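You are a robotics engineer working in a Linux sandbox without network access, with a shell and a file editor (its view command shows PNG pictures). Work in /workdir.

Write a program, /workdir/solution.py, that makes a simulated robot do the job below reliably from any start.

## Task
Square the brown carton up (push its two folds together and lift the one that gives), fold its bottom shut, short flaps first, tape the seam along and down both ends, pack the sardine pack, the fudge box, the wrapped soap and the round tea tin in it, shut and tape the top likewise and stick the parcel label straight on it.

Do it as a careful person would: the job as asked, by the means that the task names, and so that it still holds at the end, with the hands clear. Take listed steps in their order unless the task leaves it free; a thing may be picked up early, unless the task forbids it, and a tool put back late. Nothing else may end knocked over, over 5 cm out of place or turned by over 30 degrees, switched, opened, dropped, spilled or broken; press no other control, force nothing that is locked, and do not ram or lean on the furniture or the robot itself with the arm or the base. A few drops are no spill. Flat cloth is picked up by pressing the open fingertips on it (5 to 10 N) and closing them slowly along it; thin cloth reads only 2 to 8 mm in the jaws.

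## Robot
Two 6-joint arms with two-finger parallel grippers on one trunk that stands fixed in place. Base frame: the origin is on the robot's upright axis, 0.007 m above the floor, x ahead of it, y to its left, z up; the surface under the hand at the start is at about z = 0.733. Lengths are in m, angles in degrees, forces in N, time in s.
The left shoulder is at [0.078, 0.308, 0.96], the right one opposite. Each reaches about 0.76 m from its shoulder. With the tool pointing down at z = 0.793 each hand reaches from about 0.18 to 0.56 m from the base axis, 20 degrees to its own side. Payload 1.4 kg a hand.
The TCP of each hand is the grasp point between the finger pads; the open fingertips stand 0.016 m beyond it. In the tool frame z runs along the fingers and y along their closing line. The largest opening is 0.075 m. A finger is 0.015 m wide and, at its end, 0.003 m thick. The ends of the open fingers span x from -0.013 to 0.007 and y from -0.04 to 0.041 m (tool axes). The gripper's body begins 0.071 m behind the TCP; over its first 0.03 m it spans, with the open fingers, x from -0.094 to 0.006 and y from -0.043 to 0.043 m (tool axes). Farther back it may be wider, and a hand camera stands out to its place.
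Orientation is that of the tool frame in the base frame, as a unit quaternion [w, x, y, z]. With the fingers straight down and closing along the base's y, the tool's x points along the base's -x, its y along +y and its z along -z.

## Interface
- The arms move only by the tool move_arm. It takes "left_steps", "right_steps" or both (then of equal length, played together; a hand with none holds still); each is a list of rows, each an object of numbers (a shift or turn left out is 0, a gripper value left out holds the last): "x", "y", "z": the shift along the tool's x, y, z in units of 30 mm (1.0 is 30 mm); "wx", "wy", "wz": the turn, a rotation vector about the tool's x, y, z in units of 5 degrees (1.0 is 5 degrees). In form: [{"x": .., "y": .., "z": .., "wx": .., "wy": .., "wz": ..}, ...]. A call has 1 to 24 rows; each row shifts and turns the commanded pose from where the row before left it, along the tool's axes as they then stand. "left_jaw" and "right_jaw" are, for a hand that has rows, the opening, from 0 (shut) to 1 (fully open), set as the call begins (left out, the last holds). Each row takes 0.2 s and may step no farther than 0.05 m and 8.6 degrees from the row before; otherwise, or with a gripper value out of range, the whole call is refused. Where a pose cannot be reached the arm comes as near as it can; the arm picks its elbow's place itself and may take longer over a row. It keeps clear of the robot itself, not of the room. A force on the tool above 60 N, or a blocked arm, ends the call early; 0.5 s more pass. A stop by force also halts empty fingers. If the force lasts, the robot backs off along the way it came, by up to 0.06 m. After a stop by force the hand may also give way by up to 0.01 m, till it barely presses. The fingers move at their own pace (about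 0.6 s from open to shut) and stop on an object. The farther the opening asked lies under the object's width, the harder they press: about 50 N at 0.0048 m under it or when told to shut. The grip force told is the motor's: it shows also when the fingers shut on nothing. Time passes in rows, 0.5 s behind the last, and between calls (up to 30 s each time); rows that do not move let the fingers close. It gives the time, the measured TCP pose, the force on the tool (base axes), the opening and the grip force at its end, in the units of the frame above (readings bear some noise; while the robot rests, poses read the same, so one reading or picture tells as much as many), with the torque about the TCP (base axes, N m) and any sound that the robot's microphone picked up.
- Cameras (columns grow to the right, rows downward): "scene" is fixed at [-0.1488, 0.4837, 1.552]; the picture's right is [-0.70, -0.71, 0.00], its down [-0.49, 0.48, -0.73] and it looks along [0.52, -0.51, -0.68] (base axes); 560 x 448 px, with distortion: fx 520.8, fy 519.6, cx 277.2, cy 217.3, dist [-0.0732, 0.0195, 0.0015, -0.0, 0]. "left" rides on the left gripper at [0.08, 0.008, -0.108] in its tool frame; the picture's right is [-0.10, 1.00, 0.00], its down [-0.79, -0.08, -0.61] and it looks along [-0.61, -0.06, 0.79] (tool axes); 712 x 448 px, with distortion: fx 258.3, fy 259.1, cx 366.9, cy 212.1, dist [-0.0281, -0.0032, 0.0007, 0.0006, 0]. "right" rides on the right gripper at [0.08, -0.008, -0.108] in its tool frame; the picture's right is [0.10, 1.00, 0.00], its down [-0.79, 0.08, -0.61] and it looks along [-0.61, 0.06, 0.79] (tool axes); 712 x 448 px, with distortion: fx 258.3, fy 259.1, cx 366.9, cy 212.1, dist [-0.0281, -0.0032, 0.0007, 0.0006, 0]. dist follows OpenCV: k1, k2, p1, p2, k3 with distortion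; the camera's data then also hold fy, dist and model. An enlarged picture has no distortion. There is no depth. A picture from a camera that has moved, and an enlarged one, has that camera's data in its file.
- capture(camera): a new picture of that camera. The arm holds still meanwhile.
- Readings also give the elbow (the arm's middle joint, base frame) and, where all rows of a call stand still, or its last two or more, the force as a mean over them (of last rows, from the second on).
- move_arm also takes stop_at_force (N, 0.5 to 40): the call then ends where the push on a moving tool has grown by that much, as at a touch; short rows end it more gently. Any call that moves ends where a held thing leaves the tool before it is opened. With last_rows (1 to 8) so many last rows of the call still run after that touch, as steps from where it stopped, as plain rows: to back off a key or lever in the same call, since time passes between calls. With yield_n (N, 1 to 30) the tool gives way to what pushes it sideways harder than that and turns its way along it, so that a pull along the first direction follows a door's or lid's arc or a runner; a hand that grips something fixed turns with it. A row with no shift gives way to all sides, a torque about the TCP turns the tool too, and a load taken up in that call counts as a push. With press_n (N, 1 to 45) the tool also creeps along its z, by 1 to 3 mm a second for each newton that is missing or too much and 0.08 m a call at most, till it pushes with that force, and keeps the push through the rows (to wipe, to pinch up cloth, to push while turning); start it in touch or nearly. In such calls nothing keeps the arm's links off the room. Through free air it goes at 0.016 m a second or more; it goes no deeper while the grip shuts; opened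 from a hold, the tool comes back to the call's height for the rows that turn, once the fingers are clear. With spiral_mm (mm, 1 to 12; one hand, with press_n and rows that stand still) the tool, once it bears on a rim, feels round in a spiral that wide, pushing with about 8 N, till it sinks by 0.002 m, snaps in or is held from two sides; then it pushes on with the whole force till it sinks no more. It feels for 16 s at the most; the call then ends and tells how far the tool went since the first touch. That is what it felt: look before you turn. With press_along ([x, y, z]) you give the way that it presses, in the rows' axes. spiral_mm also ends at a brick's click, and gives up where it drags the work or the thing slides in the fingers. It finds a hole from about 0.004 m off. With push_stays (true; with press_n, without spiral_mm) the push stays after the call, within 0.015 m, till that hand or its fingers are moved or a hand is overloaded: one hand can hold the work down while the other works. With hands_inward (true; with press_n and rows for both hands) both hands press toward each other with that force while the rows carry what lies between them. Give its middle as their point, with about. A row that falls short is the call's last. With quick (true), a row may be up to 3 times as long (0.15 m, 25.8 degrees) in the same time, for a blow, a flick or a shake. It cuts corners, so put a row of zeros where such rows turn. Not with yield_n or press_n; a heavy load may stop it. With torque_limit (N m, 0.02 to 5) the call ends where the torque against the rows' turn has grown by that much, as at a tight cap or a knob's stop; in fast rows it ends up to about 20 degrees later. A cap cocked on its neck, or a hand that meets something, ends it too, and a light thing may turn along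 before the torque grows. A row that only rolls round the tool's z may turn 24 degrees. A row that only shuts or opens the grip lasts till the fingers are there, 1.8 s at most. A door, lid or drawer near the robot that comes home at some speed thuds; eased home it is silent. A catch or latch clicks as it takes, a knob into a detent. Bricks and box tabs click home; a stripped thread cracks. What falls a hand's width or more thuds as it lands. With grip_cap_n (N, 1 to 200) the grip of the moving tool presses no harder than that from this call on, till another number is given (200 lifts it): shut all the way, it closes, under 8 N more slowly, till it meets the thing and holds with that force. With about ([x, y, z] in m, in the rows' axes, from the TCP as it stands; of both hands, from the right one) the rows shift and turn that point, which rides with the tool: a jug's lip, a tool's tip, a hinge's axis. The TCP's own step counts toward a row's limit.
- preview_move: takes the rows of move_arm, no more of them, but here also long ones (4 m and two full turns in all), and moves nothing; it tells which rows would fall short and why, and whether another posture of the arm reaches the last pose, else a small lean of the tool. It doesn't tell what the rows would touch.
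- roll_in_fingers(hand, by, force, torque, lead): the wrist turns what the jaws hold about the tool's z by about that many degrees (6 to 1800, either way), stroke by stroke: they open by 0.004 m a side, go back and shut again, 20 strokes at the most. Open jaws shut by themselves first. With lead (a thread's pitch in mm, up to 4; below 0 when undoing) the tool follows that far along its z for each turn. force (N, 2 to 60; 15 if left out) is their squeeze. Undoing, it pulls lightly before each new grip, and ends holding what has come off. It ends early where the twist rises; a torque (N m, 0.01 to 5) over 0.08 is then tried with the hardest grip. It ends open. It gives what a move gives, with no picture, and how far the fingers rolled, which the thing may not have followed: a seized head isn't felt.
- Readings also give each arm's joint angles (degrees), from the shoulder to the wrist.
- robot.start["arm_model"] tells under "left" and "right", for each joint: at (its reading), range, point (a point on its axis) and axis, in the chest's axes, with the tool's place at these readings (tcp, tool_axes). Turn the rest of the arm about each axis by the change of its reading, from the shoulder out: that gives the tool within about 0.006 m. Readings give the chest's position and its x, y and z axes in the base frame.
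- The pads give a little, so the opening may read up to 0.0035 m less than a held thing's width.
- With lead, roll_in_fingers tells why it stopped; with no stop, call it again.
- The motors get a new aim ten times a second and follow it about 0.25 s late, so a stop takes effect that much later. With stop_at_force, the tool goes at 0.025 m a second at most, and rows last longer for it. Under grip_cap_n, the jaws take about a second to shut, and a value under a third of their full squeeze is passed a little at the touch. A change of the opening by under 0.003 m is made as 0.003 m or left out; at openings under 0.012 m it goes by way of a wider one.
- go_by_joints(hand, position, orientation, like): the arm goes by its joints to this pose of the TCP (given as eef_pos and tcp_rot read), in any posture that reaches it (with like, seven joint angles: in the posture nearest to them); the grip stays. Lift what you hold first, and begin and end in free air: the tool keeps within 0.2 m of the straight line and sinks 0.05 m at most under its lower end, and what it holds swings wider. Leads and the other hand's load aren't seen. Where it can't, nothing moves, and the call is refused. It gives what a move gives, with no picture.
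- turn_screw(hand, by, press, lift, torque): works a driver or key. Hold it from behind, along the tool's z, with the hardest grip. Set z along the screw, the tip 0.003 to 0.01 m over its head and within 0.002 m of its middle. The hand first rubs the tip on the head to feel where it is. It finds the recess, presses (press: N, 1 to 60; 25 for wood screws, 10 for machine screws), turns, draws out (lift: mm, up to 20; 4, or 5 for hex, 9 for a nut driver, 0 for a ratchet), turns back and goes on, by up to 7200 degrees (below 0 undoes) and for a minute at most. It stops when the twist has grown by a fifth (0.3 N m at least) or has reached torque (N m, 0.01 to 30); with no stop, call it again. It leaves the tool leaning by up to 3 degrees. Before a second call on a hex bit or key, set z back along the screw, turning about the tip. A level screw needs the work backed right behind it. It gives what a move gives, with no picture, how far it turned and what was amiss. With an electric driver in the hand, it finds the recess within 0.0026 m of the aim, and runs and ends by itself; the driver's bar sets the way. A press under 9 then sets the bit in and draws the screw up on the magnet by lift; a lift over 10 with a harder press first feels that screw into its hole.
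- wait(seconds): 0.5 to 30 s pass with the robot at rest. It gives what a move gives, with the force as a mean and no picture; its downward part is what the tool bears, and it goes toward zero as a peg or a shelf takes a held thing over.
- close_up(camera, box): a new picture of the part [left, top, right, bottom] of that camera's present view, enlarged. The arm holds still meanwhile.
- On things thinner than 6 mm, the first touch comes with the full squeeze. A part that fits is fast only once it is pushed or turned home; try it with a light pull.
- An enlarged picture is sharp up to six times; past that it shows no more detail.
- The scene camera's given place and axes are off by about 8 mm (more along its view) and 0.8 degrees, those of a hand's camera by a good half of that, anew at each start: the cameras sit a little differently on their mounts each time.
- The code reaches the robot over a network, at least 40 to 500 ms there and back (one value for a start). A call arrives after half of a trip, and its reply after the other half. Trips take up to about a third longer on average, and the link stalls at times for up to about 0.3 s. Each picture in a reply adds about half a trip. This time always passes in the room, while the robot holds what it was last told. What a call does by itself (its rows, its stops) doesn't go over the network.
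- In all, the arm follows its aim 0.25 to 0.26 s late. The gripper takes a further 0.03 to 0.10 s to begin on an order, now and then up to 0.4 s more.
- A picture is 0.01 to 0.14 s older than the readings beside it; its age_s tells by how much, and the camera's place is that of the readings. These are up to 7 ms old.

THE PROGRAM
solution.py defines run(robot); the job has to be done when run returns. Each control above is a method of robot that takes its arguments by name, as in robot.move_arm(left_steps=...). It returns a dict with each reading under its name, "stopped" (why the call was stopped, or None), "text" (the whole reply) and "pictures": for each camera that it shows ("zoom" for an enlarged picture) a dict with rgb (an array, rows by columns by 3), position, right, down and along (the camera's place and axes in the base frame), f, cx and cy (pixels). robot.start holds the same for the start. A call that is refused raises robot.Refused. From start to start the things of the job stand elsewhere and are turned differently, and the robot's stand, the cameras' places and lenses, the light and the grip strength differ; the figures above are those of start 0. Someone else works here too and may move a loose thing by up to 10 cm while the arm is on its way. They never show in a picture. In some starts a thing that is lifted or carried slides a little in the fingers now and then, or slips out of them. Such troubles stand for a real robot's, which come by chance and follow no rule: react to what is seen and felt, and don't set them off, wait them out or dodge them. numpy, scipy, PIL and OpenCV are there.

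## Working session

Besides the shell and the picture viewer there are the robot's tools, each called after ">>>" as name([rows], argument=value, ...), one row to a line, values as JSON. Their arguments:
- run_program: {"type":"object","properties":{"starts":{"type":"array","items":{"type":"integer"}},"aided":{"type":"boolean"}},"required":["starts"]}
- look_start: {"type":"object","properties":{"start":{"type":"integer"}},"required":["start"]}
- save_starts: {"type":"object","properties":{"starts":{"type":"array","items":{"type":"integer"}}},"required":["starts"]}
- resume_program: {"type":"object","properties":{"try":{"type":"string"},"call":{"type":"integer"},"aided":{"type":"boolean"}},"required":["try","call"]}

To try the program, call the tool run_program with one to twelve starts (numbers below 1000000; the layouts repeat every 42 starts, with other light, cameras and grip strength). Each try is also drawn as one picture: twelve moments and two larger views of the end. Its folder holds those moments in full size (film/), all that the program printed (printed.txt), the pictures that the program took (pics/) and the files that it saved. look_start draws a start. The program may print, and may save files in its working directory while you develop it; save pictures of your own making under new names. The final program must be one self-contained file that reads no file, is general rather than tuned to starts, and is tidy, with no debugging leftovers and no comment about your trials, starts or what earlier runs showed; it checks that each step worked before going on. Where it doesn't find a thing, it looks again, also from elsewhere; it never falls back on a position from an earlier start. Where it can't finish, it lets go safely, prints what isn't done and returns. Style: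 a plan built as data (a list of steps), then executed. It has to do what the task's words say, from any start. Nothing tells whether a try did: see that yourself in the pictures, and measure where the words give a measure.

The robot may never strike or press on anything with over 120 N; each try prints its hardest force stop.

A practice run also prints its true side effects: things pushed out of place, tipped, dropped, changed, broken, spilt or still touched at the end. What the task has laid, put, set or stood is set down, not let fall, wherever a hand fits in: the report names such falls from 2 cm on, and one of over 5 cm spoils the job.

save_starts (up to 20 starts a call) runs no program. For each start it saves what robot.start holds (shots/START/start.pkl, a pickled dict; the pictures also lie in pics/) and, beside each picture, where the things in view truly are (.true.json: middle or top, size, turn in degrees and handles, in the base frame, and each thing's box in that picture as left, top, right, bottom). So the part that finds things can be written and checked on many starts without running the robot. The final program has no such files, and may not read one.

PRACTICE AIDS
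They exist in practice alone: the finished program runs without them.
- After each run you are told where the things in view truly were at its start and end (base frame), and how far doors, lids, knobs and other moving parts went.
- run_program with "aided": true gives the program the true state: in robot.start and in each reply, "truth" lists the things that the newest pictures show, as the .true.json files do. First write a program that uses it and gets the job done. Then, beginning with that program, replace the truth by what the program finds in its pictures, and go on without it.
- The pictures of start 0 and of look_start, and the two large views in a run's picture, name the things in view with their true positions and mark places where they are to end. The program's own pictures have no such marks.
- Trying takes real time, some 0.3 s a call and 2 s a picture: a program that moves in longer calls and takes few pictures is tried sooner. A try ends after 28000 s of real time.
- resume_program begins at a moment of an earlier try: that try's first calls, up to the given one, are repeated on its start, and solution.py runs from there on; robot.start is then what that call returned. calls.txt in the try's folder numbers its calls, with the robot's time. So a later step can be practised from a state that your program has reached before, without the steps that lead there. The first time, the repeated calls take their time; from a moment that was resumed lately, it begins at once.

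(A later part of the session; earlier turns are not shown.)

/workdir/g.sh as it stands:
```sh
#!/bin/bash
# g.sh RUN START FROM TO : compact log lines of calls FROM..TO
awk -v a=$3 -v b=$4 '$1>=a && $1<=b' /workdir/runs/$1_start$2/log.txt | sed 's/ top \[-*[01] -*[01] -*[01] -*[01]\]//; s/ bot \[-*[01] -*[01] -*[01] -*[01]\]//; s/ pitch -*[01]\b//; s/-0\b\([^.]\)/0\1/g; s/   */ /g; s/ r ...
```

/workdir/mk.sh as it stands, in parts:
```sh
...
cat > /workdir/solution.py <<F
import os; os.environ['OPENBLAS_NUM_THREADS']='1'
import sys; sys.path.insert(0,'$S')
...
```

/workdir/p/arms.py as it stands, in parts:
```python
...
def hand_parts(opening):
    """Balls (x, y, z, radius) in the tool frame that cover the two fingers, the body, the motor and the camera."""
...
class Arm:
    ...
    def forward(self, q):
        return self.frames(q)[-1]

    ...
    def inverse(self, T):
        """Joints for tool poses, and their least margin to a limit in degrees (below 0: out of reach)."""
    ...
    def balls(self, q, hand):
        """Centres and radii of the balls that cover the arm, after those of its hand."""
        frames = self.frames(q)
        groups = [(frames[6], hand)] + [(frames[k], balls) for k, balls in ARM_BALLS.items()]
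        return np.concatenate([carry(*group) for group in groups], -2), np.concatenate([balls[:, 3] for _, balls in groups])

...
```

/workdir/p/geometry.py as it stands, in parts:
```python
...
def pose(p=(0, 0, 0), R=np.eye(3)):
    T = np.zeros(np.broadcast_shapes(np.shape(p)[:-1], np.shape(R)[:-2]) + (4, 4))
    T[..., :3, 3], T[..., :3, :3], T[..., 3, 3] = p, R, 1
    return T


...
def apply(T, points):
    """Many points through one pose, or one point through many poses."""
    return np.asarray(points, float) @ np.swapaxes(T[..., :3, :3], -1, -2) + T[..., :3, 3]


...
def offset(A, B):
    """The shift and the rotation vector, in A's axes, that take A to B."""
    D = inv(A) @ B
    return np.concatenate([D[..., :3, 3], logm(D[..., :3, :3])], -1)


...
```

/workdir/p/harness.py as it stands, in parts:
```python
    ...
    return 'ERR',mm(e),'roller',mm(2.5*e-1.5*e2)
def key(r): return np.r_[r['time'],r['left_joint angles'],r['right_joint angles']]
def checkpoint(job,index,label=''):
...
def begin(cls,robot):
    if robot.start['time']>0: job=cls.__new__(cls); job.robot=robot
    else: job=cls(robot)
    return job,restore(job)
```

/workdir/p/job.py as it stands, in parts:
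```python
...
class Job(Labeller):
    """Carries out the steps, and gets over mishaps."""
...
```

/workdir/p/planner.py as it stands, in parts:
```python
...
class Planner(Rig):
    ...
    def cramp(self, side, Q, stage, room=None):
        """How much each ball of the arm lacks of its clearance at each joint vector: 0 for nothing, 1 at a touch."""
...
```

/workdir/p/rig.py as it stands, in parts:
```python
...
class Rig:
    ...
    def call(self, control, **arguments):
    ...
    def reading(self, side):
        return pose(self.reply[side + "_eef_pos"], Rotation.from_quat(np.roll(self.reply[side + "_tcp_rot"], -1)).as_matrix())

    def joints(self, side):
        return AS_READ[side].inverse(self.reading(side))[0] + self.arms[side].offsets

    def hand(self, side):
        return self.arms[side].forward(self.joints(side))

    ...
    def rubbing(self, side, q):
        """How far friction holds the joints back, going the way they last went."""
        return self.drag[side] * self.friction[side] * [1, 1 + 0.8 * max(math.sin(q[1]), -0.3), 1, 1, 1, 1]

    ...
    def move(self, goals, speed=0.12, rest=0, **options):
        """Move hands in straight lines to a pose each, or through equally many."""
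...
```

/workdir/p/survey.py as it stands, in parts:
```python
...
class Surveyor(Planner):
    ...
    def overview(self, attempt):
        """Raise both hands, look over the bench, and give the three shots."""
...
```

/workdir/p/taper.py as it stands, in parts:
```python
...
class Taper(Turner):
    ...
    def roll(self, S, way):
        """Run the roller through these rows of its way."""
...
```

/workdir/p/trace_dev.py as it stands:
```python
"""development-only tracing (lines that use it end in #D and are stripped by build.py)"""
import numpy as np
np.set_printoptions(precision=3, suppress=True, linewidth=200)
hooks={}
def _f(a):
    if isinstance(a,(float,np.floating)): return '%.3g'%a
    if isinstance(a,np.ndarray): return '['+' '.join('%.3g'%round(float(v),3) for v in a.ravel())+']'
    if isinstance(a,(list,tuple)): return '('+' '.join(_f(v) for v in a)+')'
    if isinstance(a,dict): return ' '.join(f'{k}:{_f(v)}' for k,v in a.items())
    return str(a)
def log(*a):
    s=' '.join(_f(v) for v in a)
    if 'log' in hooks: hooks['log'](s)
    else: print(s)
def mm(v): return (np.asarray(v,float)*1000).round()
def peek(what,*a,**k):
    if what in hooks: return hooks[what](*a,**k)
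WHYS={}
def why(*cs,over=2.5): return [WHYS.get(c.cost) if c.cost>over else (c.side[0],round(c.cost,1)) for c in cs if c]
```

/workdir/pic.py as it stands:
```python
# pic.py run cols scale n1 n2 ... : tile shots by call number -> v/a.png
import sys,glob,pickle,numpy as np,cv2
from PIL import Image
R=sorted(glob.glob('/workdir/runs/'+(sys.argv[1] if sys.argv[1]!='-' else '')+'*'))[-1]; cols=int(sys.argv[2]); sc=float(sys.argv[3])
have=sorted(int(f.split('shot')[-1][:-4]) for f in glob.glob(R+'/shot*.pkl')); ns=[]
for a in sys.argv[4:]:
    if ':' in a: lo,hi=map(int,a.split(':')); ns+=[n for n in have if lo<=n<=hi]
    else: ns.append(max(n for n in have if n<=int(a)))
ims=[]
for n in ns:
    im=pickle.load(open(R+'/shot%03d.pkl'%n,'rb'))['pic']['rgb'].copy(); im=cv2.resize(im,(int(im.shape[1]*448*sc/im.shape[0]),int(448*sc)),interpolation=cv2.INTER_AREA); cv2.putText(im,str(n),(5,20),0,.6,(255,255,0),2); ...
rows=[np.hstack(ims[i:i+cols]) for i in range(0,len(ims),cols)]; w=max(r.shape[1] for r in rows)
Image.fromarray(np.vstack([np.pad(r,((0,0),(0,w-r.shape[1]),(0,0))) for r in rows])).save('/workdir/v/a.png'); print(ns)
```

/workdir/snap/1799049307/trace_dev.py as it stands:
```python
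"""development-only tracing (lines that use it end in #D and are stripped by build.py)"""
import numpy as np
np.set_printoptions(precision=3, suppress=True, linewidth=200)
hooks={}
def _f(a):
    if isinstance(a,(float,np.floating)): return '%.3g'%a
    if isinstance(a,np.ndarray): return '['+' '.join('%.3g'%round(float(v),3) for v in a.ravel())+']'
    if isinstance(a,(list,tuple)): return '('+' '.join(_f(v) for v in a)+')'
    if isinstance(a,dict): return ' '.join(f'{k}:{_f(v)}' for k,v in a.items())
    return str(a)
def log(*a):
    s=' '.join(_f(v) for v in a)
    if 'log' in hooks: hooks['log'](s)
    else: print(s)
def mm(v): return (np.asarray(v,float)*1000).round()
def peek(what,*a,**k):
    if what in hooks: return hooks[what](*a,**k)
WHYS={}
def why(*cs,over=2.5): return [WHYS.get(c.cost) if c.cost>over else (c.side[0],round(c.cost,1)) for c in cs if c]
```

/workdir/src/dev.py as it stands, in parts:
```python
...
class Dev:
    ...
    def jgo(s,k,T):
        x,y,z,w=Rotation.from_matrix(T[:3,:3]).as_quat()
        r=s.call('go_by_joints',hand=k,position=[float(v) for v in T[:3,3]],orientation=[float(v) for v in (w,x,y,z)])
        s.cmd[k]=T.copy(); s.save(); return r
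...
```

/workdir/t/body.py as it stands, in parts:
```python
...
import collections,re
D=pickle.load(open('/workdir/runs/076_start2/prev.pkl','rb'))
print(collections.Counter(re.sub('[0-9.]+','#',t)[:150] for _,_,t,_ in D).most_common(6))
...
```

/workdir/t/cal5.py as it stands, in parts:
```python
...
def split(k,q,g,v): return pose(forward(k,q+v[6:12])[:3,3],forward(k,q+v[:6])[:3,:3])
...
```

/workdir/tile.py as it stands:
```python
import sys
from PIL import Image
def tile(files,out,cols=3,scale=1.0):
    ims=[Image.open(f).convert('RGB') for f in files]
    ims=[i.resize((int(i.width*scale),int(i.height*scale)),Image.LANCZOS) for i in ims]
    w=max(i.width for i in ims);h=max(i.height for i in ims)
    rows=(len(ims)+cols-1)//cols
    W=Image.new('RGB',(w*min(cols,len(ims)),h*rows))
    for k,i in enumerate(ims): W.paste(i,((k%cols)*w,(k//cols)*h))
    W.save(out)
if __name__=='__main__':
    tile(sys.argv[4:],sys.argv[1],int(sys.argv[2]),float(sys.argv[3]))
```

```bash
cd /workdir; cat > t/rd.py <<'E'
# rd.py RUN START n... : readings at shots
import sys; sys.path.insert(0,'/workdir/p')
from job import *
import pickle,glob
R=f'/workdir/runs/{sys.argv[1]}_start{sys.argv[2]}'; have=sorted(int(f.split('shot')[-1][:-4]) for f in glob.glob(R+'/shot*.pkl'))
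for a in sys.argv[3:]:
    n=max(k for k in have if k<=int(a)); d=pickle.load(open(f'{R}/shot{n:03d}.pkl','rb')); r=d['last']
    for s in SIDES:
        T=pose(r[s+'_eef_pos'],Rotation.from_quat(np.roll(r[s+'_tcp_rot'],-1)).as_matrix()); arm=Arm(s,d['trim'][TRIM_OF[s]]); q=AS_READ[s].inverse(T)[0]; T=arm.forward(q+arm.offsets)
        log(n,s[0],'tip',mm(apply(T,TIP)),'z',T[:3,2].round(2),'x',T[:3,0].round(2),'q',np.degrees(q).round(),'F',np.round(r[s+'_contact_force']),'w',mm(r[s+'_grip_width']),round(r[s+'_gripper_force']))
E
python3 t/rd.py 084 0 611 622 628 635 | grep " r "; python3 pic.py 084_start0 3 0.7 621 622 627 ; sed -n '615,636p' runs/084_start0/calls.txt | tr '\n' ';'
```

```text
611 r tip [242 52 1.06e+03] z [0.92 0.31 -0.24] x [0.08 -0.74 -0.67] q [91 2 22 13 -67 -10] F [4 -7 -7] w 22 50
622 r tip [449 -684 770] z [0.29 0.15 -0.94] x [0.87 0.37 0.33] q [-57 64 -36 54 18 97] F [-0 -0 -4] w 31 0
628 r tip [449 -684 770] z [0.29 0.15 -0.94] x [0.87 0.37 0.33] q [-57 64 -36 54 18 97] F [-0 -0 -4] w 31 0
635 r tip [471 -371 817] z [0.23 0.68 -0.7] x [-0.18 0.73 0.65] q [-32 50 -4 52 43 44] F [10 -8 -8] w 22 50
[621, 622, 627]
615 1031.4 s move_arm;616 1033.2 s move_arm;617 1034.9 s move_arm;618 1036.5 s move_arm;619 1038.2 s move_arm;620 1039.9 s move_arm;621 1040.4 s capture;622 1041.0 s close_up;623 1041.8 s capture;624 1042.6 s capture;625 1043.2 s capture;626 1045.0 s capture;627 1045.6 s capture;628 1046.2 s close_up;629 1050.8 s move_arm;630 1054.4 s move_arm;631 1055.6 s move_arm;632 1056.7 s move_arm;633 1057.1 s capture;634 1057.7 s capture;635 1058.4 s close_up;636 1059.8 s capture;
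```

View /workdir/v/a.png

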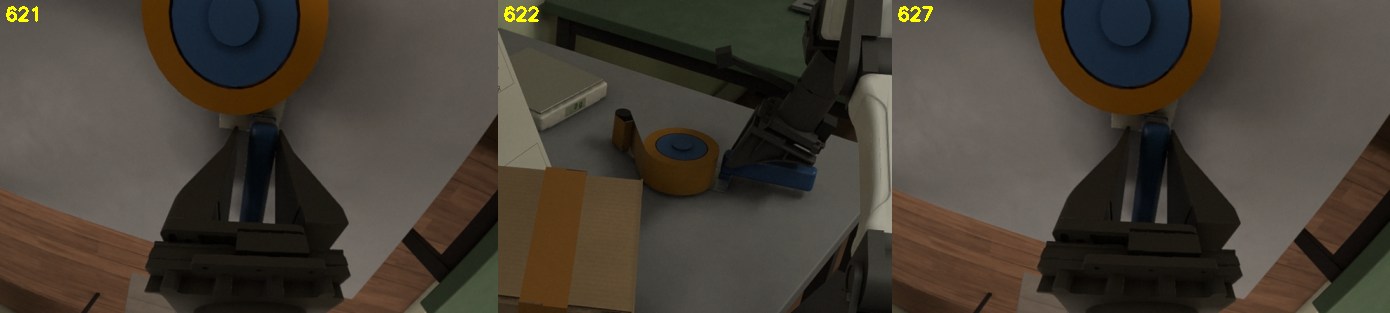

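```bash
cd /workdir; cat > t/ck.py <<'E'
import sys; sys.path.insert(0,'/workdir/p')
from job import *
import pickle
def ck(run,start,n):
    f=open(f'/workdir/runs/{run}_start{start}/ck{int(n):04d}.pkl','rb'); pickle.load(f); j=Job.__new__(Job); j.__dict__.update(pickle.load(f)[0]); return j
if __name__=='__main__':
  for a in sys.argv[1:]:
    j=ck(*a.split(','))
    for s in SIDES:
        q=j.joints(s); d=lambda v:np.degrees(v).round(1)
        log(a,s[0],'q',d(q).round(),'aim-q',d(j.aim[s]-q),'sent-q',d(AS_READ[s].inverse(j.sent[s])[0]+j.arms[s].offsets-q),'rub',d(j.rubbing(s,q)),'bias',d(j.bias[s]),'lag',mm(j.lag(s)))
E
python3 t/ck.py 084,0,622 084,3,632 084,6,622 073,3,528 | grep " r "
```

```text
084,0,622 r q [-57 65 -36 59 18 100] aim-q [-1.5 -4.6 0.9 1.4 0.4 -0.7] sent-q [-1.9 -5.4 0.4 2.1 -1.1 -1.1] rub [-0.4 -0.8 -0.4 0.7 -1.5 -0.4] bias [0 0 0 0 0 0] lag [-8 -12 36]
084,3,632 r q [-72 69 -49 66 18 104] aim-q [-0.3 -2.4 1.5 -0 0.4 -0.1] sent-q [-0.2 -3.2 0.8 1 -0.7 -0.7] rub [0.1 -0.8 -0.7 1 -1.1 -0.6] bias [0 0 0 0 0 0] lag [-2 -1 15]
084,6,622 r q [-39 50 -23 45 10 -32] aim-q [-0.1 -0.8 0.5 0.5 -0.1 0.2] sent-q [0.1 -2.1 -0.6 1.3 -0.6 -1] rub [0.2 -1.4 -1.1 0.9 -0.5 -1.2] bias [0 0 0 0 0 0] lag [-3 1 3]
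073,3,528 r q [-74 64 -40 61 19 107] aim-q [-0.1 -0.6 0 0.5 -0 -0.3] sent-q [0.2 -2 -0.8 1.6 -0.8 -0.1] rub [0.3 -1.4 -0.9 1 -0.8 0.1] bias [0 0 0 0 0 0] lag [-1 0 5]
```

```bash
cd /workdir; cat > solution.py <<'E'
import os; os.environ['OPENBLAS_NUM_THREADS']='1'
import sys; sys.path.insert(0,'/workdir/p')
from job import *
import harness,pickle,re
def rows_of(P): return [dict(zip(("x","y","z","wx","wy","wz"),r)) for r in (offset(P[:-1],P[1:])/np.repeat([0.03,math.radians(5)],3)).tolist()]
def run(robot):
    j,i=harness.begin(Job,robot); rng=np.random.default_rng(1)
    def raw(side,Q):
        P=np.array([j.sent[side],*AS_READ[side].forward(np.array(Q))]); r=j.call('move_arm',**{side+'_steps':rows_of(P)}); j.sent[side]=P[-1]; return r
    def sync(tag):
        for s in SIDES:
            q=AS_READ[s].inverse(j.sent[s])[0]; e=[]; v=np.radians([1.2,1.5,-1.5,2,2,2])
            for k in (1,-1): raw(s,[q+k*v*a for a in (1,2,3,3,2,1,0,0)]); e.append(j.joints(s)-q)
            log(tag,s,np.degrees((e[0]+e[1])/2).round(1),'play',np.degrees((e[0]-e[1])/2).round(1))
    try:
        j.overview(0); sync('start')
        # deliberate offset, then go_by_joints to the believed command
        keep=j.sent['left']; raw('left',[AS_READ['left'].inverse(keep)[0]+np.radians([2,0,0,3,-3,3])]); j.sent['left']=keep
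        r=j.call('go_by_joints',hand='left',position=keep[:3,3].tolist(),orientation=np.roll(Rotation.from_matrix(keep[:3,:3]).as_quat(),1).tolist(),like=j.reply['left_joint angles']); log(r['time']); sync('gbj')
        for s in SIDES: j.go(s,pose([0.35,0.15*SIGN[s],1.0],rot(Y,150)))
        P=np.array([pose([0,-0.03*k,0])@j.sent['left'] for k in range(12)]); r=j.call('move_arm',left_steps=rows_of(P)); j.sent['left']=j.reading('left')
        j.aim['left']=j.joints('left'); j.move({'left':pose([0,0.2,0])@j.hand('left')}); sync('after out of reach, left only reset')
        data=[]; hand=np.vstack(hand_parts(0.075))
        def sample(side,n):
            P=pose(rng.uniform([.25,-.35,.9],[.6,.1,1.2],(n,3)),ANY_TURN[rng.integers(len(ANY_TURN),size=n)]); Q,m=AS_READ[side].inverse(P); return Q[(m>8)&(np.abs(Q[:,4])<1.3)]
        def apart(side,Q,qo):
            c,r=AS_READ[side].balls(Q,hand); o,ro=AS_READ[OTHER[side]].balls(qo,hand); return (np.linalg.norm(c[:,:,None]-o,axis=-1)-r[:,None]-ro).min((1,2))
        for side in SIDES:
            o=OTHER[side]; j.go(o,pose([0.3,0.35*SIGN[o],1.05],rot(Y,150))); j.go(side,pose([0.3,0.5*SIGN[side],1.05],rot(Y,150)))
            for k in range(14):
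                Q=sample(o,60); Q=Q[j.cramp(o,Q,Stage(None,OPEN,[],other=j.joints(side)),0.05).max(-1)==0]
                try: j.go(o,AS_READ[o].forward(Q[0]))
                except Failed as e: log(e); continue
                Q=sample(side,900); d=apart(side,Q,j.joints(o)); Q=Q[(d>-0.005)&(d<0.07)&(j.cramp(side,Q,Stage(None,OPEN,[]),0.02).max(-1)==0)]
                for q in Q[:22]:
                    try: t=robot.preview_move(**{side+'_steps':rows_of(np.array([j.sent[side],AS_READ[side].forward(q)]))})['text']
                    except robot.Refused as e: t='REFUSED '+str(e)
                    data.append((side,q,j.joints(o),AS_READ[o].inverse(j.sent[o])[0],AS_READ[side].inverse(j.sent[side])[0],t))
        pickle.dump(data,open('prev.pkl','wb'))
    except Exception: log('CRASH',harness.traceback.format_exc()[-900:])
E
```

```text
(no output)
```

>>> run_program(starts=[1], aided=true)

```text
start 1: the program ran to its end; ended at 540 s after 662 calls; force stops 0; side effects: none; picture: runs/085_start1/film.png
truly, at the start (base frame, m): brown carton middle [0.404, -0.28, 0.744], turned -116.0 degrees; sardine pack middle [0.44, 0.077, 0.756], turned -23.0 degrees; brown carton inside top [0.364, -0.26, 0.83], turned -116.0 degrees; fudge box middle [0.346, 0.187, 0.761], turned 84.0 degrees; wrapped soap middle [0.427, -0.027, 0.756], turned -56.0 degrees; round tea tin middle [0.299, -0.038, 0.761], turned 50.0 degrees; parcel label middle [0.562, 0.005, 0.817], turned -112.0 degrees; brown carton left bottom flap middle [0.339, -0.208, 0.751], turned to 0.0 degrees (shut 90.0, open 0.0); brown carton front bottom flap middle [0.32, -0.238, 0.744], turned to 0.0 degrees (shut 90.0, open 0.0); brown carton left wall middle [0.42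, -0.248, 0.751], turned to 2.0 degrees (shut 90.0, open 0.0); brown carton left top flap middle [0.5, -0.288, 0.751], turned to 0.0 degrees (shut 90.0, open 0.0); brown carton back bottom flap middle [0.245, -0.391, 0.754], turned to 0.0 degrees (shut 90.0, open 0.0); brown carton front top flap middle [0.488, -0.321, 0.744], turned to 0.0 degrees (shut 90.0, open 0.0); brown carton back wall middle [0.329, -0.432, 0.754], turned to 178.0 degrees (shut 90.0, open 0.0); brown carton back top flap middle [0.413, -0.474, 0.754], turned to 0.0 degrees (shut 90.0, open 0.0); label feeder middle [0.586, -0.005, 0.779], turned -112.0 degrees
truly, at the end (base frame, m): brown carton middle [0.404, -0.28, 0.744], turned -116.0 degrees; sardine pack middle [0.44, 0.077, 0.756], turned -23.0 degrees; brown carton inside top [0.364, -0.26, 0.83], turned -116.0 degrees; fudge box middle [0.346, 0.187, 0.761], turned 84.0 degrees; wrapped soap middle [0.427, -0.027, 0.756], turned -56.0 degrees; round tea tin middle [0.299, -0.038, 0.761], turned 50.0 degrees; parcel label middle [0.562, 0.005, 0.817], turned -112.0 degrees; brown carton back wall middle [0.329, -0.432, 0.754], turned to 178.0 degrees (shut 90.0, open 0.0); brown carton back top flap middle [0.413, -0.474, 0.754], turned to 0.0 degrees (shut 90.0, open 0.0); blue tape gun middle [0.295, -0.664, 0.771], turned 5.0 degrees; brown carton back bottom flap middle [0.245, -0.391, 0.754], turned to 0.0 degrees (shut 90.0, open 0.0); brown carton left bottom flap middle [0.339, -0.208, 0.751], turned to 0.0 degrees (shut 90.0, open 0.0); brown carton front bottom flap middle [0.32, -0.238, 0.744], turned to 0.0 degrees (shut 90.0, open 0.0); brown carton left wall middle [0.42, -0.248, 0.751], turned to 2.0 degrees (shut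 90.0, open 0.0); brown carton left top flap middle [0.5, -0.288, 0.751], turned to 0.0 degrees (shut 90.0, open 0.0); brown carton front top flap middle [0.488, -0.321, 0.744], turned to 0.0 degrees (shut 90.0, open 0.0)
truly, parts that move: brown carton left bottom flap turns from 90 (shut) to 0 (open) degrees: 0 at the start, 0 to 0 on the way, 0 at the end; brown carton front bottom flap turns from 90 (shut) to 0 (open) degrees: 0 at the start, 0 to 0 on the way, 0 at the end; brown carton left wall turns from 90 (shut) to 0 (open) degrees: 2 at the start, 2 to 2 on the way, 2 at the end; brown carton left top flap turns from 90 (shut) to 0 (open) degrees: 0 at the start, 0 to 0 on the way, 0 at the end; brown carton back bottom flap turns from 90 (shut) to 0 (open) degrees: 0 at the start, 0 to 0 on the way, 0 at the end; brown carton front top flap turns from 90 (shut) to 0 (open) degrees: 0 at the start, 0 to 0 on the way, 0 at the end; brown carton back wall turns from 90 (shut) to 0 (open) degrees: 178 at the start, 178 to 178 on the way, 178 at the end; brown carton back top flap turns from 90 (shut) to 0 (open) degrees: 0 at the start, 0 to 0 on the way, 0 at the end
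```

```bash
cd /workdir; cat runs/085_start1/log.txt | cut -c1-200; python3 -c "
import pickle,collections,re
d=pickle.load(open('runs/085_start1/prev.pkl','rb')); print(len(d))
for t,n in collections.Counter(re.sub(r'[\d.]+','#',x[-1]) for x in d).most_common(7): print(n,t[:330])"
```

```text
0 begin 08:50:47 
8 start left [-0.1 -0.2 0.2 0.2 -0.2 -0.1] play [0.3 0.8 -1.2 1 1.3 1]
10 start right [0.1 0.4 -0.1 -0 -0.2 0.2] play [0.4 0.8 -0.8 0.5 1.3 0.9]
12 27.4
14 gbj left [0.1 0.3 -0.2 0.3 -0.2 0.1] play [0.2 0.9 -1 0.9 1.2 1]
16 gbj right [0 0.1 0 0.2 -0.1 -0] play [0.3 0.9 -1 1 1.3 0.7]
20   call move_arm None (left hand out of reach, approached as far as the arm can: row 6 (row 6: the arm would meet the other arm; short by 0.019 m and 0.0 degrees))
23 after out of reach, left only reset left [-1 0.3 -0.6 1.1 1.6 -1.4] play [0.6 0.8 -1.3 1.1 0.6 1.1]
25 after out of reach, left only reset right [-0 0 0.1 0.2 -0.1 -0.2] play [0.5 1 -1.4 1.1 0.8 1.1]
599
516 every row is in reach
11 left hand would fall short: row # (row #: the arm would meet the other arm; short by # m and # degrees; another posture of the arm reaches the last pose)
11 right hand would fall short: row # (row #: the arm would meet the other arm; short by # m and # degrees; no clear posture reaches the last pose from here; it does with the tool turned by [#, #, #] degrees about the base axes)
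8 right hand would fall short: row # (row #: the arm would meet the other arm; short by # m and # degrees; another posture of the arm reaches the last pose)
6 right hand would fall short: row # (row #: the arm would meet the other arm; short by # m and # degrees; no clear posture reaches the last pose from here; it does with the tool turned by [-#, #, -#] degrees about the base axes)
6 right hand would fall short: row # (row #: the arm would meet the other arm; short by # m and # degrees; no clear posture reaches the last pose from here; it does with the tool turned by [#, -#, #] degrees about the base axes)
5 left hand would fall short: row # (row #: the arm would meet the other arm; short by # m and # degrees; no clear posture reaches the last pose from here; it does with the tool turned by [-#, #, -#] degrees about the base axes)
```

```bash
cd /workdir; cat > t/q2.py <<'E'
import sys; sys.path.insert(0,'/workdir/p')
from job import *
import pickle,collections
D=pickle.load(open('runs/085_start1/prev.pkl','rb'))
parts=hand_parts(.075); hand=np.vstack(parts); names=sum([[n]*len(p) for n,p in zip(('f','f','body','motor','cam'),parts)],[])+[f'L{k}.{i}' for k,b in ARM_BALLS.items() for i in range(len(b))]
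rows=[]
for side,q,qo,qs,q0,t in D:
    if 'REFUSED' in t: continue
    c,r=AS_READ[side].balls(q,hand); out=[]
    for k in (qo,qs):
        o,ro=AS_READ[OTHER[side]].balls(k,hand); d=np.linalg.norm(c[:,None]-o,axis=-1)-r[:,None]-ro; i,n=np.unravel_index(d.argmin(),d.shape); out.append(d.min())
    rows.append((*out,'other arm' in t,names[i],names[n],t))
for lo in range(-10,70,10): s=[r for r in rows if lo<=r[0]*1000<lo+10]; print(lo,len(s),sum(r[2] for r in s),[(r[3],r[4],round(r[1]*1000),r[5].split('by ')[1][:5]) for r in s if r[2] and lo>=10][:14])
E
python3 t/q2.py
```

```text
-10 63 32 []
0 89 24 []
10 80 11 [('L2.1', 'cam', 17, '0.296'), ('L3.2', 'cam', 14, '0.343'), ('body', 'L3.1', 19, '0.19 '), ('L3.1', 'f', 20, '0.095'), ('motor', 'L3.1', 7, '0.144'), ('L3.0', 'f', 13, '0.114'), ('L3.1', 'cam', 14, '0.232'), ('body', 'motor', 12, '0.12 '), ('L3.0', 'f', 13, '0.006'), ('L2.2', 'f', 17, '0.04 '), ('L2.0', 'L3.2', 18, '0.029')]
20 88 7 [('L3.1', 'L2.3', 22, '0.34 '), ('L3.2', 'L2.1', 27, '0.01 '), ('f', 'L2.2', 18, '0.115'), ('L3.0', 'f', 26, '0.183'), ('cam', 'L2.3', 18, '0.177'), ('cam', 'L2.3', 27, '0.006'), ('L2.2', 'f', 31, '0.017')]
30 75 3 [('cam', 'f', 38, '0.291'), ('L3.2', 'L2.1', 35, '0.004'), ('L2.0', 'L3.2', 32, '0.004')]
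40 70 0 []
50 69 1 [('f', 'body', 66, '0.274')]
60 65 0 []
```

```bash
cd /workdir; python3 t/rd.py 084 1 18 20 36 56; python3 t/rd.py 084 0 75 78;  python3 t/rd.py 084 5 727; ./g.sh 084 1 0 58 | grep route; ./g.sh 084 0 0 80 | grep route; cat > t/q2.py <<'E'
import sys; sys.path.insert(0,'/workdir/p')
from job import *
import pickle,collections
parts=hand_parts(.075); hand=np.vstack(parts); names=sum([[n]*len(p) for n,p in zip(('f','f','body','motor','cam'),parts)],[])+[f'L{k}.{i}' for k,b in ARM_BALLS.items() for i in range(len(b))]
for st,n in ((1,20),(1,36),(1,56),(0,78),(5,727)):
    r=pickle.load(open(f'runs/084_start{st}/shot{n:03d}.pkl','rb'))['last']
    (c,r1),(o,ro)=[AS_READ[s].balls(AS_READ[s].inverse(pose(r[s+'_eef_pos'],Rotation.from_quat(np.roll(r[s+'_tcp_rot'],-1)).as_matrix()))[0],hand) for s in SIDES]
    d=np.linalg.norm(c[:,None]-o,axis=-1)-r1[:,None]-ro; i,k=np.unravel_index(d.argmin(),d.shape); print(st,n,mm(d.min()),names[i],names[k],c[i])
E
python3 t/q2.py; python3 pic.py 084_start1 3 0.7 22 58; cp v/a.png v/b.png; python3 pic.py 084_start5 3 0.7 728 729; python3 tile.py v/a.png 2 1 v/b.png v/a.png
```

```text
18 l tip [185 -226 969] z [0.36 -0.41 -0.84] x [-0.93 -0.09 -0.36] q [-78 35 -26 52 16 -74] F [-1 13 -5] w 75 0
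18 r tip [331 -377 985] z [0.55 0.58 -0.6] x [0.68 0.11 0.72] q [-53 -2 35 68 52 100] F [2 -5 0] w 75 0
20 l tip [210 -268 924] z [0.46 -0.39 -0.8] x [-0.85 -0.47 -0.25] q [-78 42 -26 43 21 -96] F [0 0 3] w 75 0
20 r tip [331 -377 985] z [0.55 0.58 -0.6] x [0.68 0.11 0.72] q [-53 -2 35 68 52 100] F [1 -4 1] w 75 0
36 l tip [209 -268 917] z [0.47 -0.38 -0.79] x [-0.83 -0.49 -0.26] q [-78 43 -25 41 23 -98] F [-0 -0 3] w 75 0
36 r tip [257 -446 982] z [0.74 0.35 -0.57] x [0.61 0.02 0.79] q [-80 -2 39 74 52 78] F [2 0 3] w 75 0
56 l tip [207 -261 916] z [0.47 -0.38 -0.8] x [-0.84 -0.47 -0.27] q [-78 41 -22 41 22 -96] F [1 1 2] w 75 0
56 r tip [386 -256 979] z [0.26 0.77 -0.58] x [0.38 0.47 0.8] q [-24 9 27 61 54 94] F [-4 3 -1] w 75 0
75 l tip [260 286 928] z [0.29 -0.86 -0.43] x [0.36 -0.32 0.88] q [50 15 48 73 -50 -48] F [3 4 -4] w 75 0
75 r tip [326 74 795] z [0 0.02 -1] x [0 -1 -0.02] q [60 55 -29 58 1 -33] F [0 1 -4] w 53 0
78 l tip [408 9 1e+03] z [-0.26 -0.82 -0.51] x [-0.66 -0.24 0.72] q [-18 39 -20 69 -59 -56] F [1 1 -4] w 75 0
78 r tip [273 120 903] z [0.03 0.36 -0.93] x [0.34 -0.88 -0.33] q [66 31 -12 46 7 -44] F [4 8 2] w 53 0
727 l tip [532 -188 938] z [-0.02 -0.99 -0.13] x [-0.5 0.12 -0.86] q [-32 68 -45 -10 -58 -14] F [11 -6 9] w 0 41
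727 r tip [288 55 1.07e+03] z [0.91 0.35 -0.23] x [0.11 -0.74 -0.66] q [82 -3 28 -2 -57 -23] F [1 -7 -7] w 22 53
1 20 39.0 cam L1.0 [ 0.071 -0.258  1.007]
1 36 45.0 cam L1.0 [ 0.07  -0.261  1.   ]
1 56 38.0 L3.2 L1.0 [ 0.167 -0.223  1.103]
0 78 10.0 L2.0 L3.2 [0.238 0.242 1.165]
5 727 20.0 L2.0 f [0.285 0.159 1.057]
[22, 58]
[728, 729]
```

View /workdir/v/a.png

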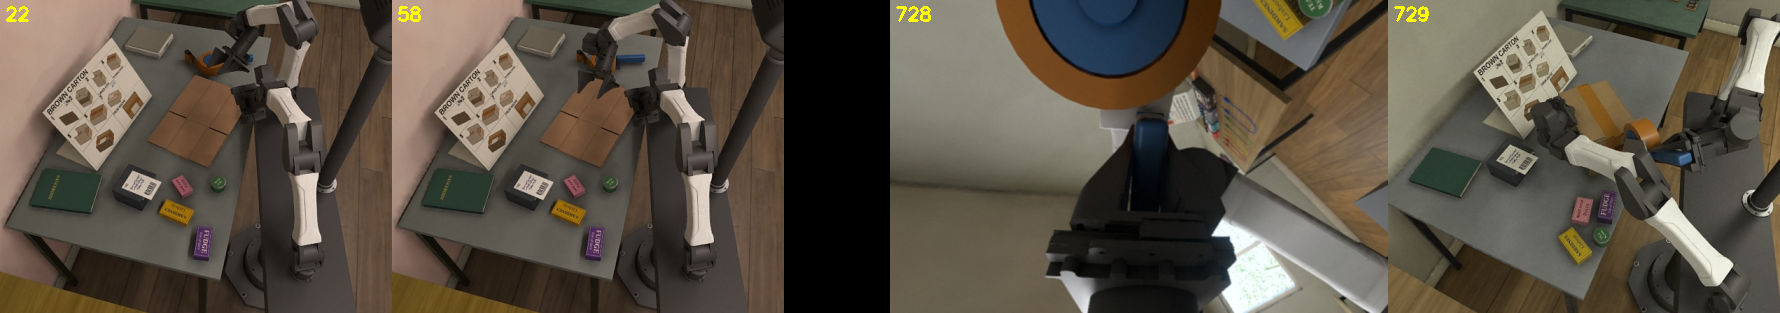

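```bash
cd /workdir; awk '$1>=724 && $1<=800' runs/084_start3/log.txt | sed 's/   */ /g' | grep -v "seen carton" | cut -c1-150; sed -n '738,745p' runs/084_start3/calls.txt | tr '\n' ';'; echo; grep -h "gripped\|lifted [0-9]" runs/084_start[03567]/log.txt | sed 's/   */ /g; s/^[0-9]* //; s/gripped //; s/lifted/>/' | tr '\n' ' '
```

```text
732 pack fudge box 0.623
732 pick fudge box ((r 0.6))
737 seen fudge box 0.84/0.84 63 [451 24 15] 135 ERR [1 1 -1] 0.2 [-0.04]
742 HEARD (crack)
742 gripped fudge box 42 46 8.7
743 lifted 42 8.1
746 held fudge box 0.721 50 [0 0 1] [0 1 0] (ERR [3 -3 -3])
753 held fudge box 0.842 56 [0 -0 -6] [-0 -3 -0] (ERR [1 -0 1])
756 put fudge box ((r 1)) [374 -143 775]
760 down 178 [0 1 -3] [0 1 -0]
761 down 146 [2 -0 -2] [0 0 0]
762 down 113 [2 0 -3] [0 1 -1]
763 down 81 [1 0 -2] [0 1 -0]
764 down 48 [-0 0 -1] [0 1 0]
765 down 16 [1 -1 -2] [0 0 1]
766 down 0 [6 4 3] [0 1 -1]
771 seen fudge box 0.54/0.65 74 [372 -137 25] 115 ERR [-0 5 2] -2 [-0.05]
771 seen sardine pack 0.83/0.83 74 [416 -234 22] 116 ERR [1 1 3] 0.4 [-0.03]
771 STEP 13 pack | sim 1235 wall 2117 cpu 182
780 pack wrapped soap 0.0939
780 pick wrapped soap ((r 0.1))
785 seen wrapped soap 0.86/0.86 70 [302 48 13] 135 ERR [-0 -0 1] -0.1 [-0.03]
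789 gripped wrapped soap 39 50 0.1
790 lifted 8 0.1
790 FAILED pack the wrapped soap slipped out of the jaws (pack:71 take:121 check_held:77)
793 at failure TRUE [355 -206 51] yaw 116 roll 0 pitch 0 c 88 top [2 1 -0 1] bot [90 90 90 90]
738 1188.9 s move_arm;739 1190.0 s move_arm;740 1191.9 s move_arm;741 1192.9 s move_arm;742 1195.8 s move_arm;743 1198.0 s move_arm;744 1198.3 s capture;745 1198.8 s capture;
fudge box 44 45 11.8 > 44 11.6 tea tin 53 48 14.5 > 53 14.1 tape gun 22 22 50.8 > 22 50.3 fudge box 43 46 7.3 > 43 6.4 wrapped soap 50 50 12 > 50 11.9 tape gun 22 22 58.2 > 22 57.9 sardine pack 54 52 9.8 > 54 9.3 fudge box 42 46 8.7 > 42 8.1 wrapped soap 39 50 0.1 > 8 0.1 wrapped soap 50 50 14.1 > 50 14.4 tea tin 46 45 16.4 > 46 16.1 fudge box 46 46 5.9 > 46 6 wrapped soap 50 50 14.9 > 50 14.8 tea tin 47 46 11.9 > 47 11.5 tape gun 22 22 53.1 > 22 53.1 wrapped soap 49 48 11.4 > 49 12.1 tape gun 22 22 55.8 > 22 56.3 tape gun 22 22 56.1 > 22 56.1 tape gun 22 22 55.9 > 22 55.6 sardine pack 52 52 14.9 > 52 15.2 fudge box 44 44 4.8 > 44 5.5 fudge box 43 44 11 > 43 10.7 wrapped soap 49 48 8 > 49 8 wrapped soap 49 48 9.6 > 49 9.4 tea tin 47 47 15.3 > 47 15.7 tea tin 48 47 16.5 > 48 16.1 fudge box 46 46 5.1 > 46 5.2 wrapped soap 51 49 12.2 > 51 11.9 tea tin 52 50 15.8 > 52 15.7 wrapped soap 51 50 11.9 > 51 11.4 
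```

```bash
cd /workdir; ./g.sh 084 3 1062 1083; ./g.sh 084 6 394 420; ./g.sh 084 6 1072 1094; python3 t/rd.py 084 3 1074 1078 1081; python3 t/rd.py 084 6 406 412 1084 1088
```

```text
1067 see 0.85/0.85 403 [361 -207 51] yaw 116 c 88 top [88 53 88 51] ERR [0 -1 1] -0.7
1067 handy 2.55 0.43
1067 shift ((l 0) (r 0.2)) [383 -210] 123
1074 see 0.83/0.83 247 [361 -209 51] yaw 116 c 88 top [88 52 89 51] ERR [1 -3 1] -0.4 [0 -1 -2 1 -1 0 0 0 0]
1078 strain left:(101 19) right:(53 13) 5
1079 ([361 -207 51] (([-2 7 -6] [5 -9 0]) ([-2 0 1] [-5 9 1]))) TRUE [360 -206 51] yaw 116 c 88 top [89 53 89 52]
1080 lag [-27 51 -81] [2 -4 -3]
1080 FAILED set_handy the left hand was held up (set_handy:73 shift:62 clamp_through:41 creep:166 move:161 play:148)
1083 at failure TRUE [364 -214 51] yaw 116 c 88 top [89 51 89 52]
1083 LEFT ()
399 see 0.79/0.79 533 [370 -206 135] yaw 122 c 88 top [1 2 1 1] bot [89 53 89 53] ERR [0 0 0] 0.1
399 handy 0.759 0
399 shift ((l 0) (r 0.3)) [408 -197] 123
405 see 0.82/0.82 390 [370 -206 135] yaw 122 c 87 top [1 3 0 1] bot [89 52 93 53] ERR [0 0 -1] 0.2 [0 0 1 0 1 -1 0 3 -1]
410 ([370 -206 135] (([-8 2 -2] [5 -8 1]) ([2 -5 0] [-5 8 1]))) TRUE [368 -201 135] yaw 123 c 88 bot [89 52 89 53]
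412 ([370 -206 147] (([-5 3 0] [5 -7 0]) ([2 -4 -3] [-5 8 0]))) TRUE [369 -199 140] yaw 125 pitch 2 c 88 bot [89 52 89 53]
415 ([408 -197 147] (([-26 18 -31] [0 -1 -1]) ([15 -26 -12] [1 2 -2]))) TRUE [401 -204 135] yaw 121 c 88 bot [89 50 90 53]
415 FAILED set_handy the carton slipped from between the hands (set_handy:73 shift:62 clamp_through:47)
418 at failure TRUE [401 -204 135] yaw 121 c 88 bot [89 50 90 53]
1077 see 0.82/0.82 478 [404 -193 51] yaw 116 c 88 top [88 49 89 53] ERR [1 0 0] 0
1077 handy 1.22 0
1077 shift ((l 0) (r 0.2)) [408 -198] 123
1083 see 0.79/0.79 369 [403 -192 51] yaw 117 c 88 top [88 49 88 54] ERR [-1 0 0] 0.3
1088 ([404 -193 51] (([-7 5 -6] [4 -7 1]) ([2 -2 0] [-4 10 0]))) TRUE [403 -192 51] yaw 116 c 88 top [89 50 89 53]
1091 ([404 -193 63] (([-18 14 -26] [1 -4 -2]) ([12 -18 -14] [0 3 -3]))) TRUE [400 -186 51] yaw 116 c 88 top [89 50 89 50]
1091 FAILED set_handy the carton slipped from between the hands (set_handy:73 shift:62 clamp_through:47)
1094 at failure TRUE [400 -186 51] yaw 116 c 88 top [89 50 89 50]
1094 LEFT ()
1074 l tip [288 -49 818] z [0.34 -0.66 -0.67] x [0.47 0.74 -0.48] q [-61 16 51 -26 -2 49] F [2 -4 -5] w 0 44
1074 r tip [439 -363 818] z [0.33 0.78 -0.53] x [-0.72 0.57 0.39] q [-33 53 -4 56 57 9] F [7 -6 -4] w 0 44
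1074 l tip [288 -49 818] z [0.34 -0.66 -0.67] x [0.47 0.74 -0.48] q [-61 16 51 -26 -2 49] F [2 -4 -5] w 0 44
1074 r tip [439 -363 818] z [0.33 0.78 -0.53] x [-0.72 0.57 0.39] q [-33 53 -4 56 57 9] F [7 -6 -4] w 0 44
1081 l tip [335 -141 911] z [0.41 -0.81 -0.42] x [0.55 0.59 -0.59] q [-61 19 36 -30 -2 49] F [1 0 -3] w 0 44
1081 r tip [409 -297 853] z [0.27 0.84 -0.48] x [-0.7 0.51 0.5] q [-28 43 11 53 61 16] F [4 -2 -2] w 0 45
405 l tip [274 -62 911] z [0.1 -0.78 -0.62] x [-0.99 -0.08 -0.06] q [-42 8 40 -3 -32 -55] F [5 -5 -2] w 0 44
405 r tip [470 -355 913] z [0.33 0.77 -0.54] x [-0.72 0.58 0.39] q [-30 45 -13 67 56 13] F [6 -3 -1] w 0 43
412 l tip [301 -103 924] z [0.11 -0.79 -0.6] x [-0.99 -0.09 -0.07] q [-44 15 28 -1 -31 -57] F [-6 9 -7] w 0 44
412 r tip [442 -311 928] z [0.32 0.78 -0.53] x [-0.72 0.57 0.4] q [-26 33 3 59 56 19] F [6 -7 -4] w 0 43
1083 l tip [323 -41 830] z [0.1 -0.78 -0.62] x [-0.94 -0.28 0.21] q [-33 27 40 -18 -38 -67] F [-5 4 1] w 0 43
1083 r tip [486 -352 827] z [0.34 0.77 -0.54] x [-0.47 0.63 0.61] q [-30 55 -8 51 56 34] F [-7 4 2] w 0 40
1088 l tip [349 -87 836] z [0.13 -0.79 -0.6] x [-0.94 -0.29 0.19] q [-37 33 30 -17 -35 -71] F [-3 8 -0] w 0 43
1088 r tip [464 -307 827] z [0.33 0.78 -0.53] x [-0.47 0.63 0.62] q [-26 47 8 37 56 41] F [5 -9 2] w 0 40
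```

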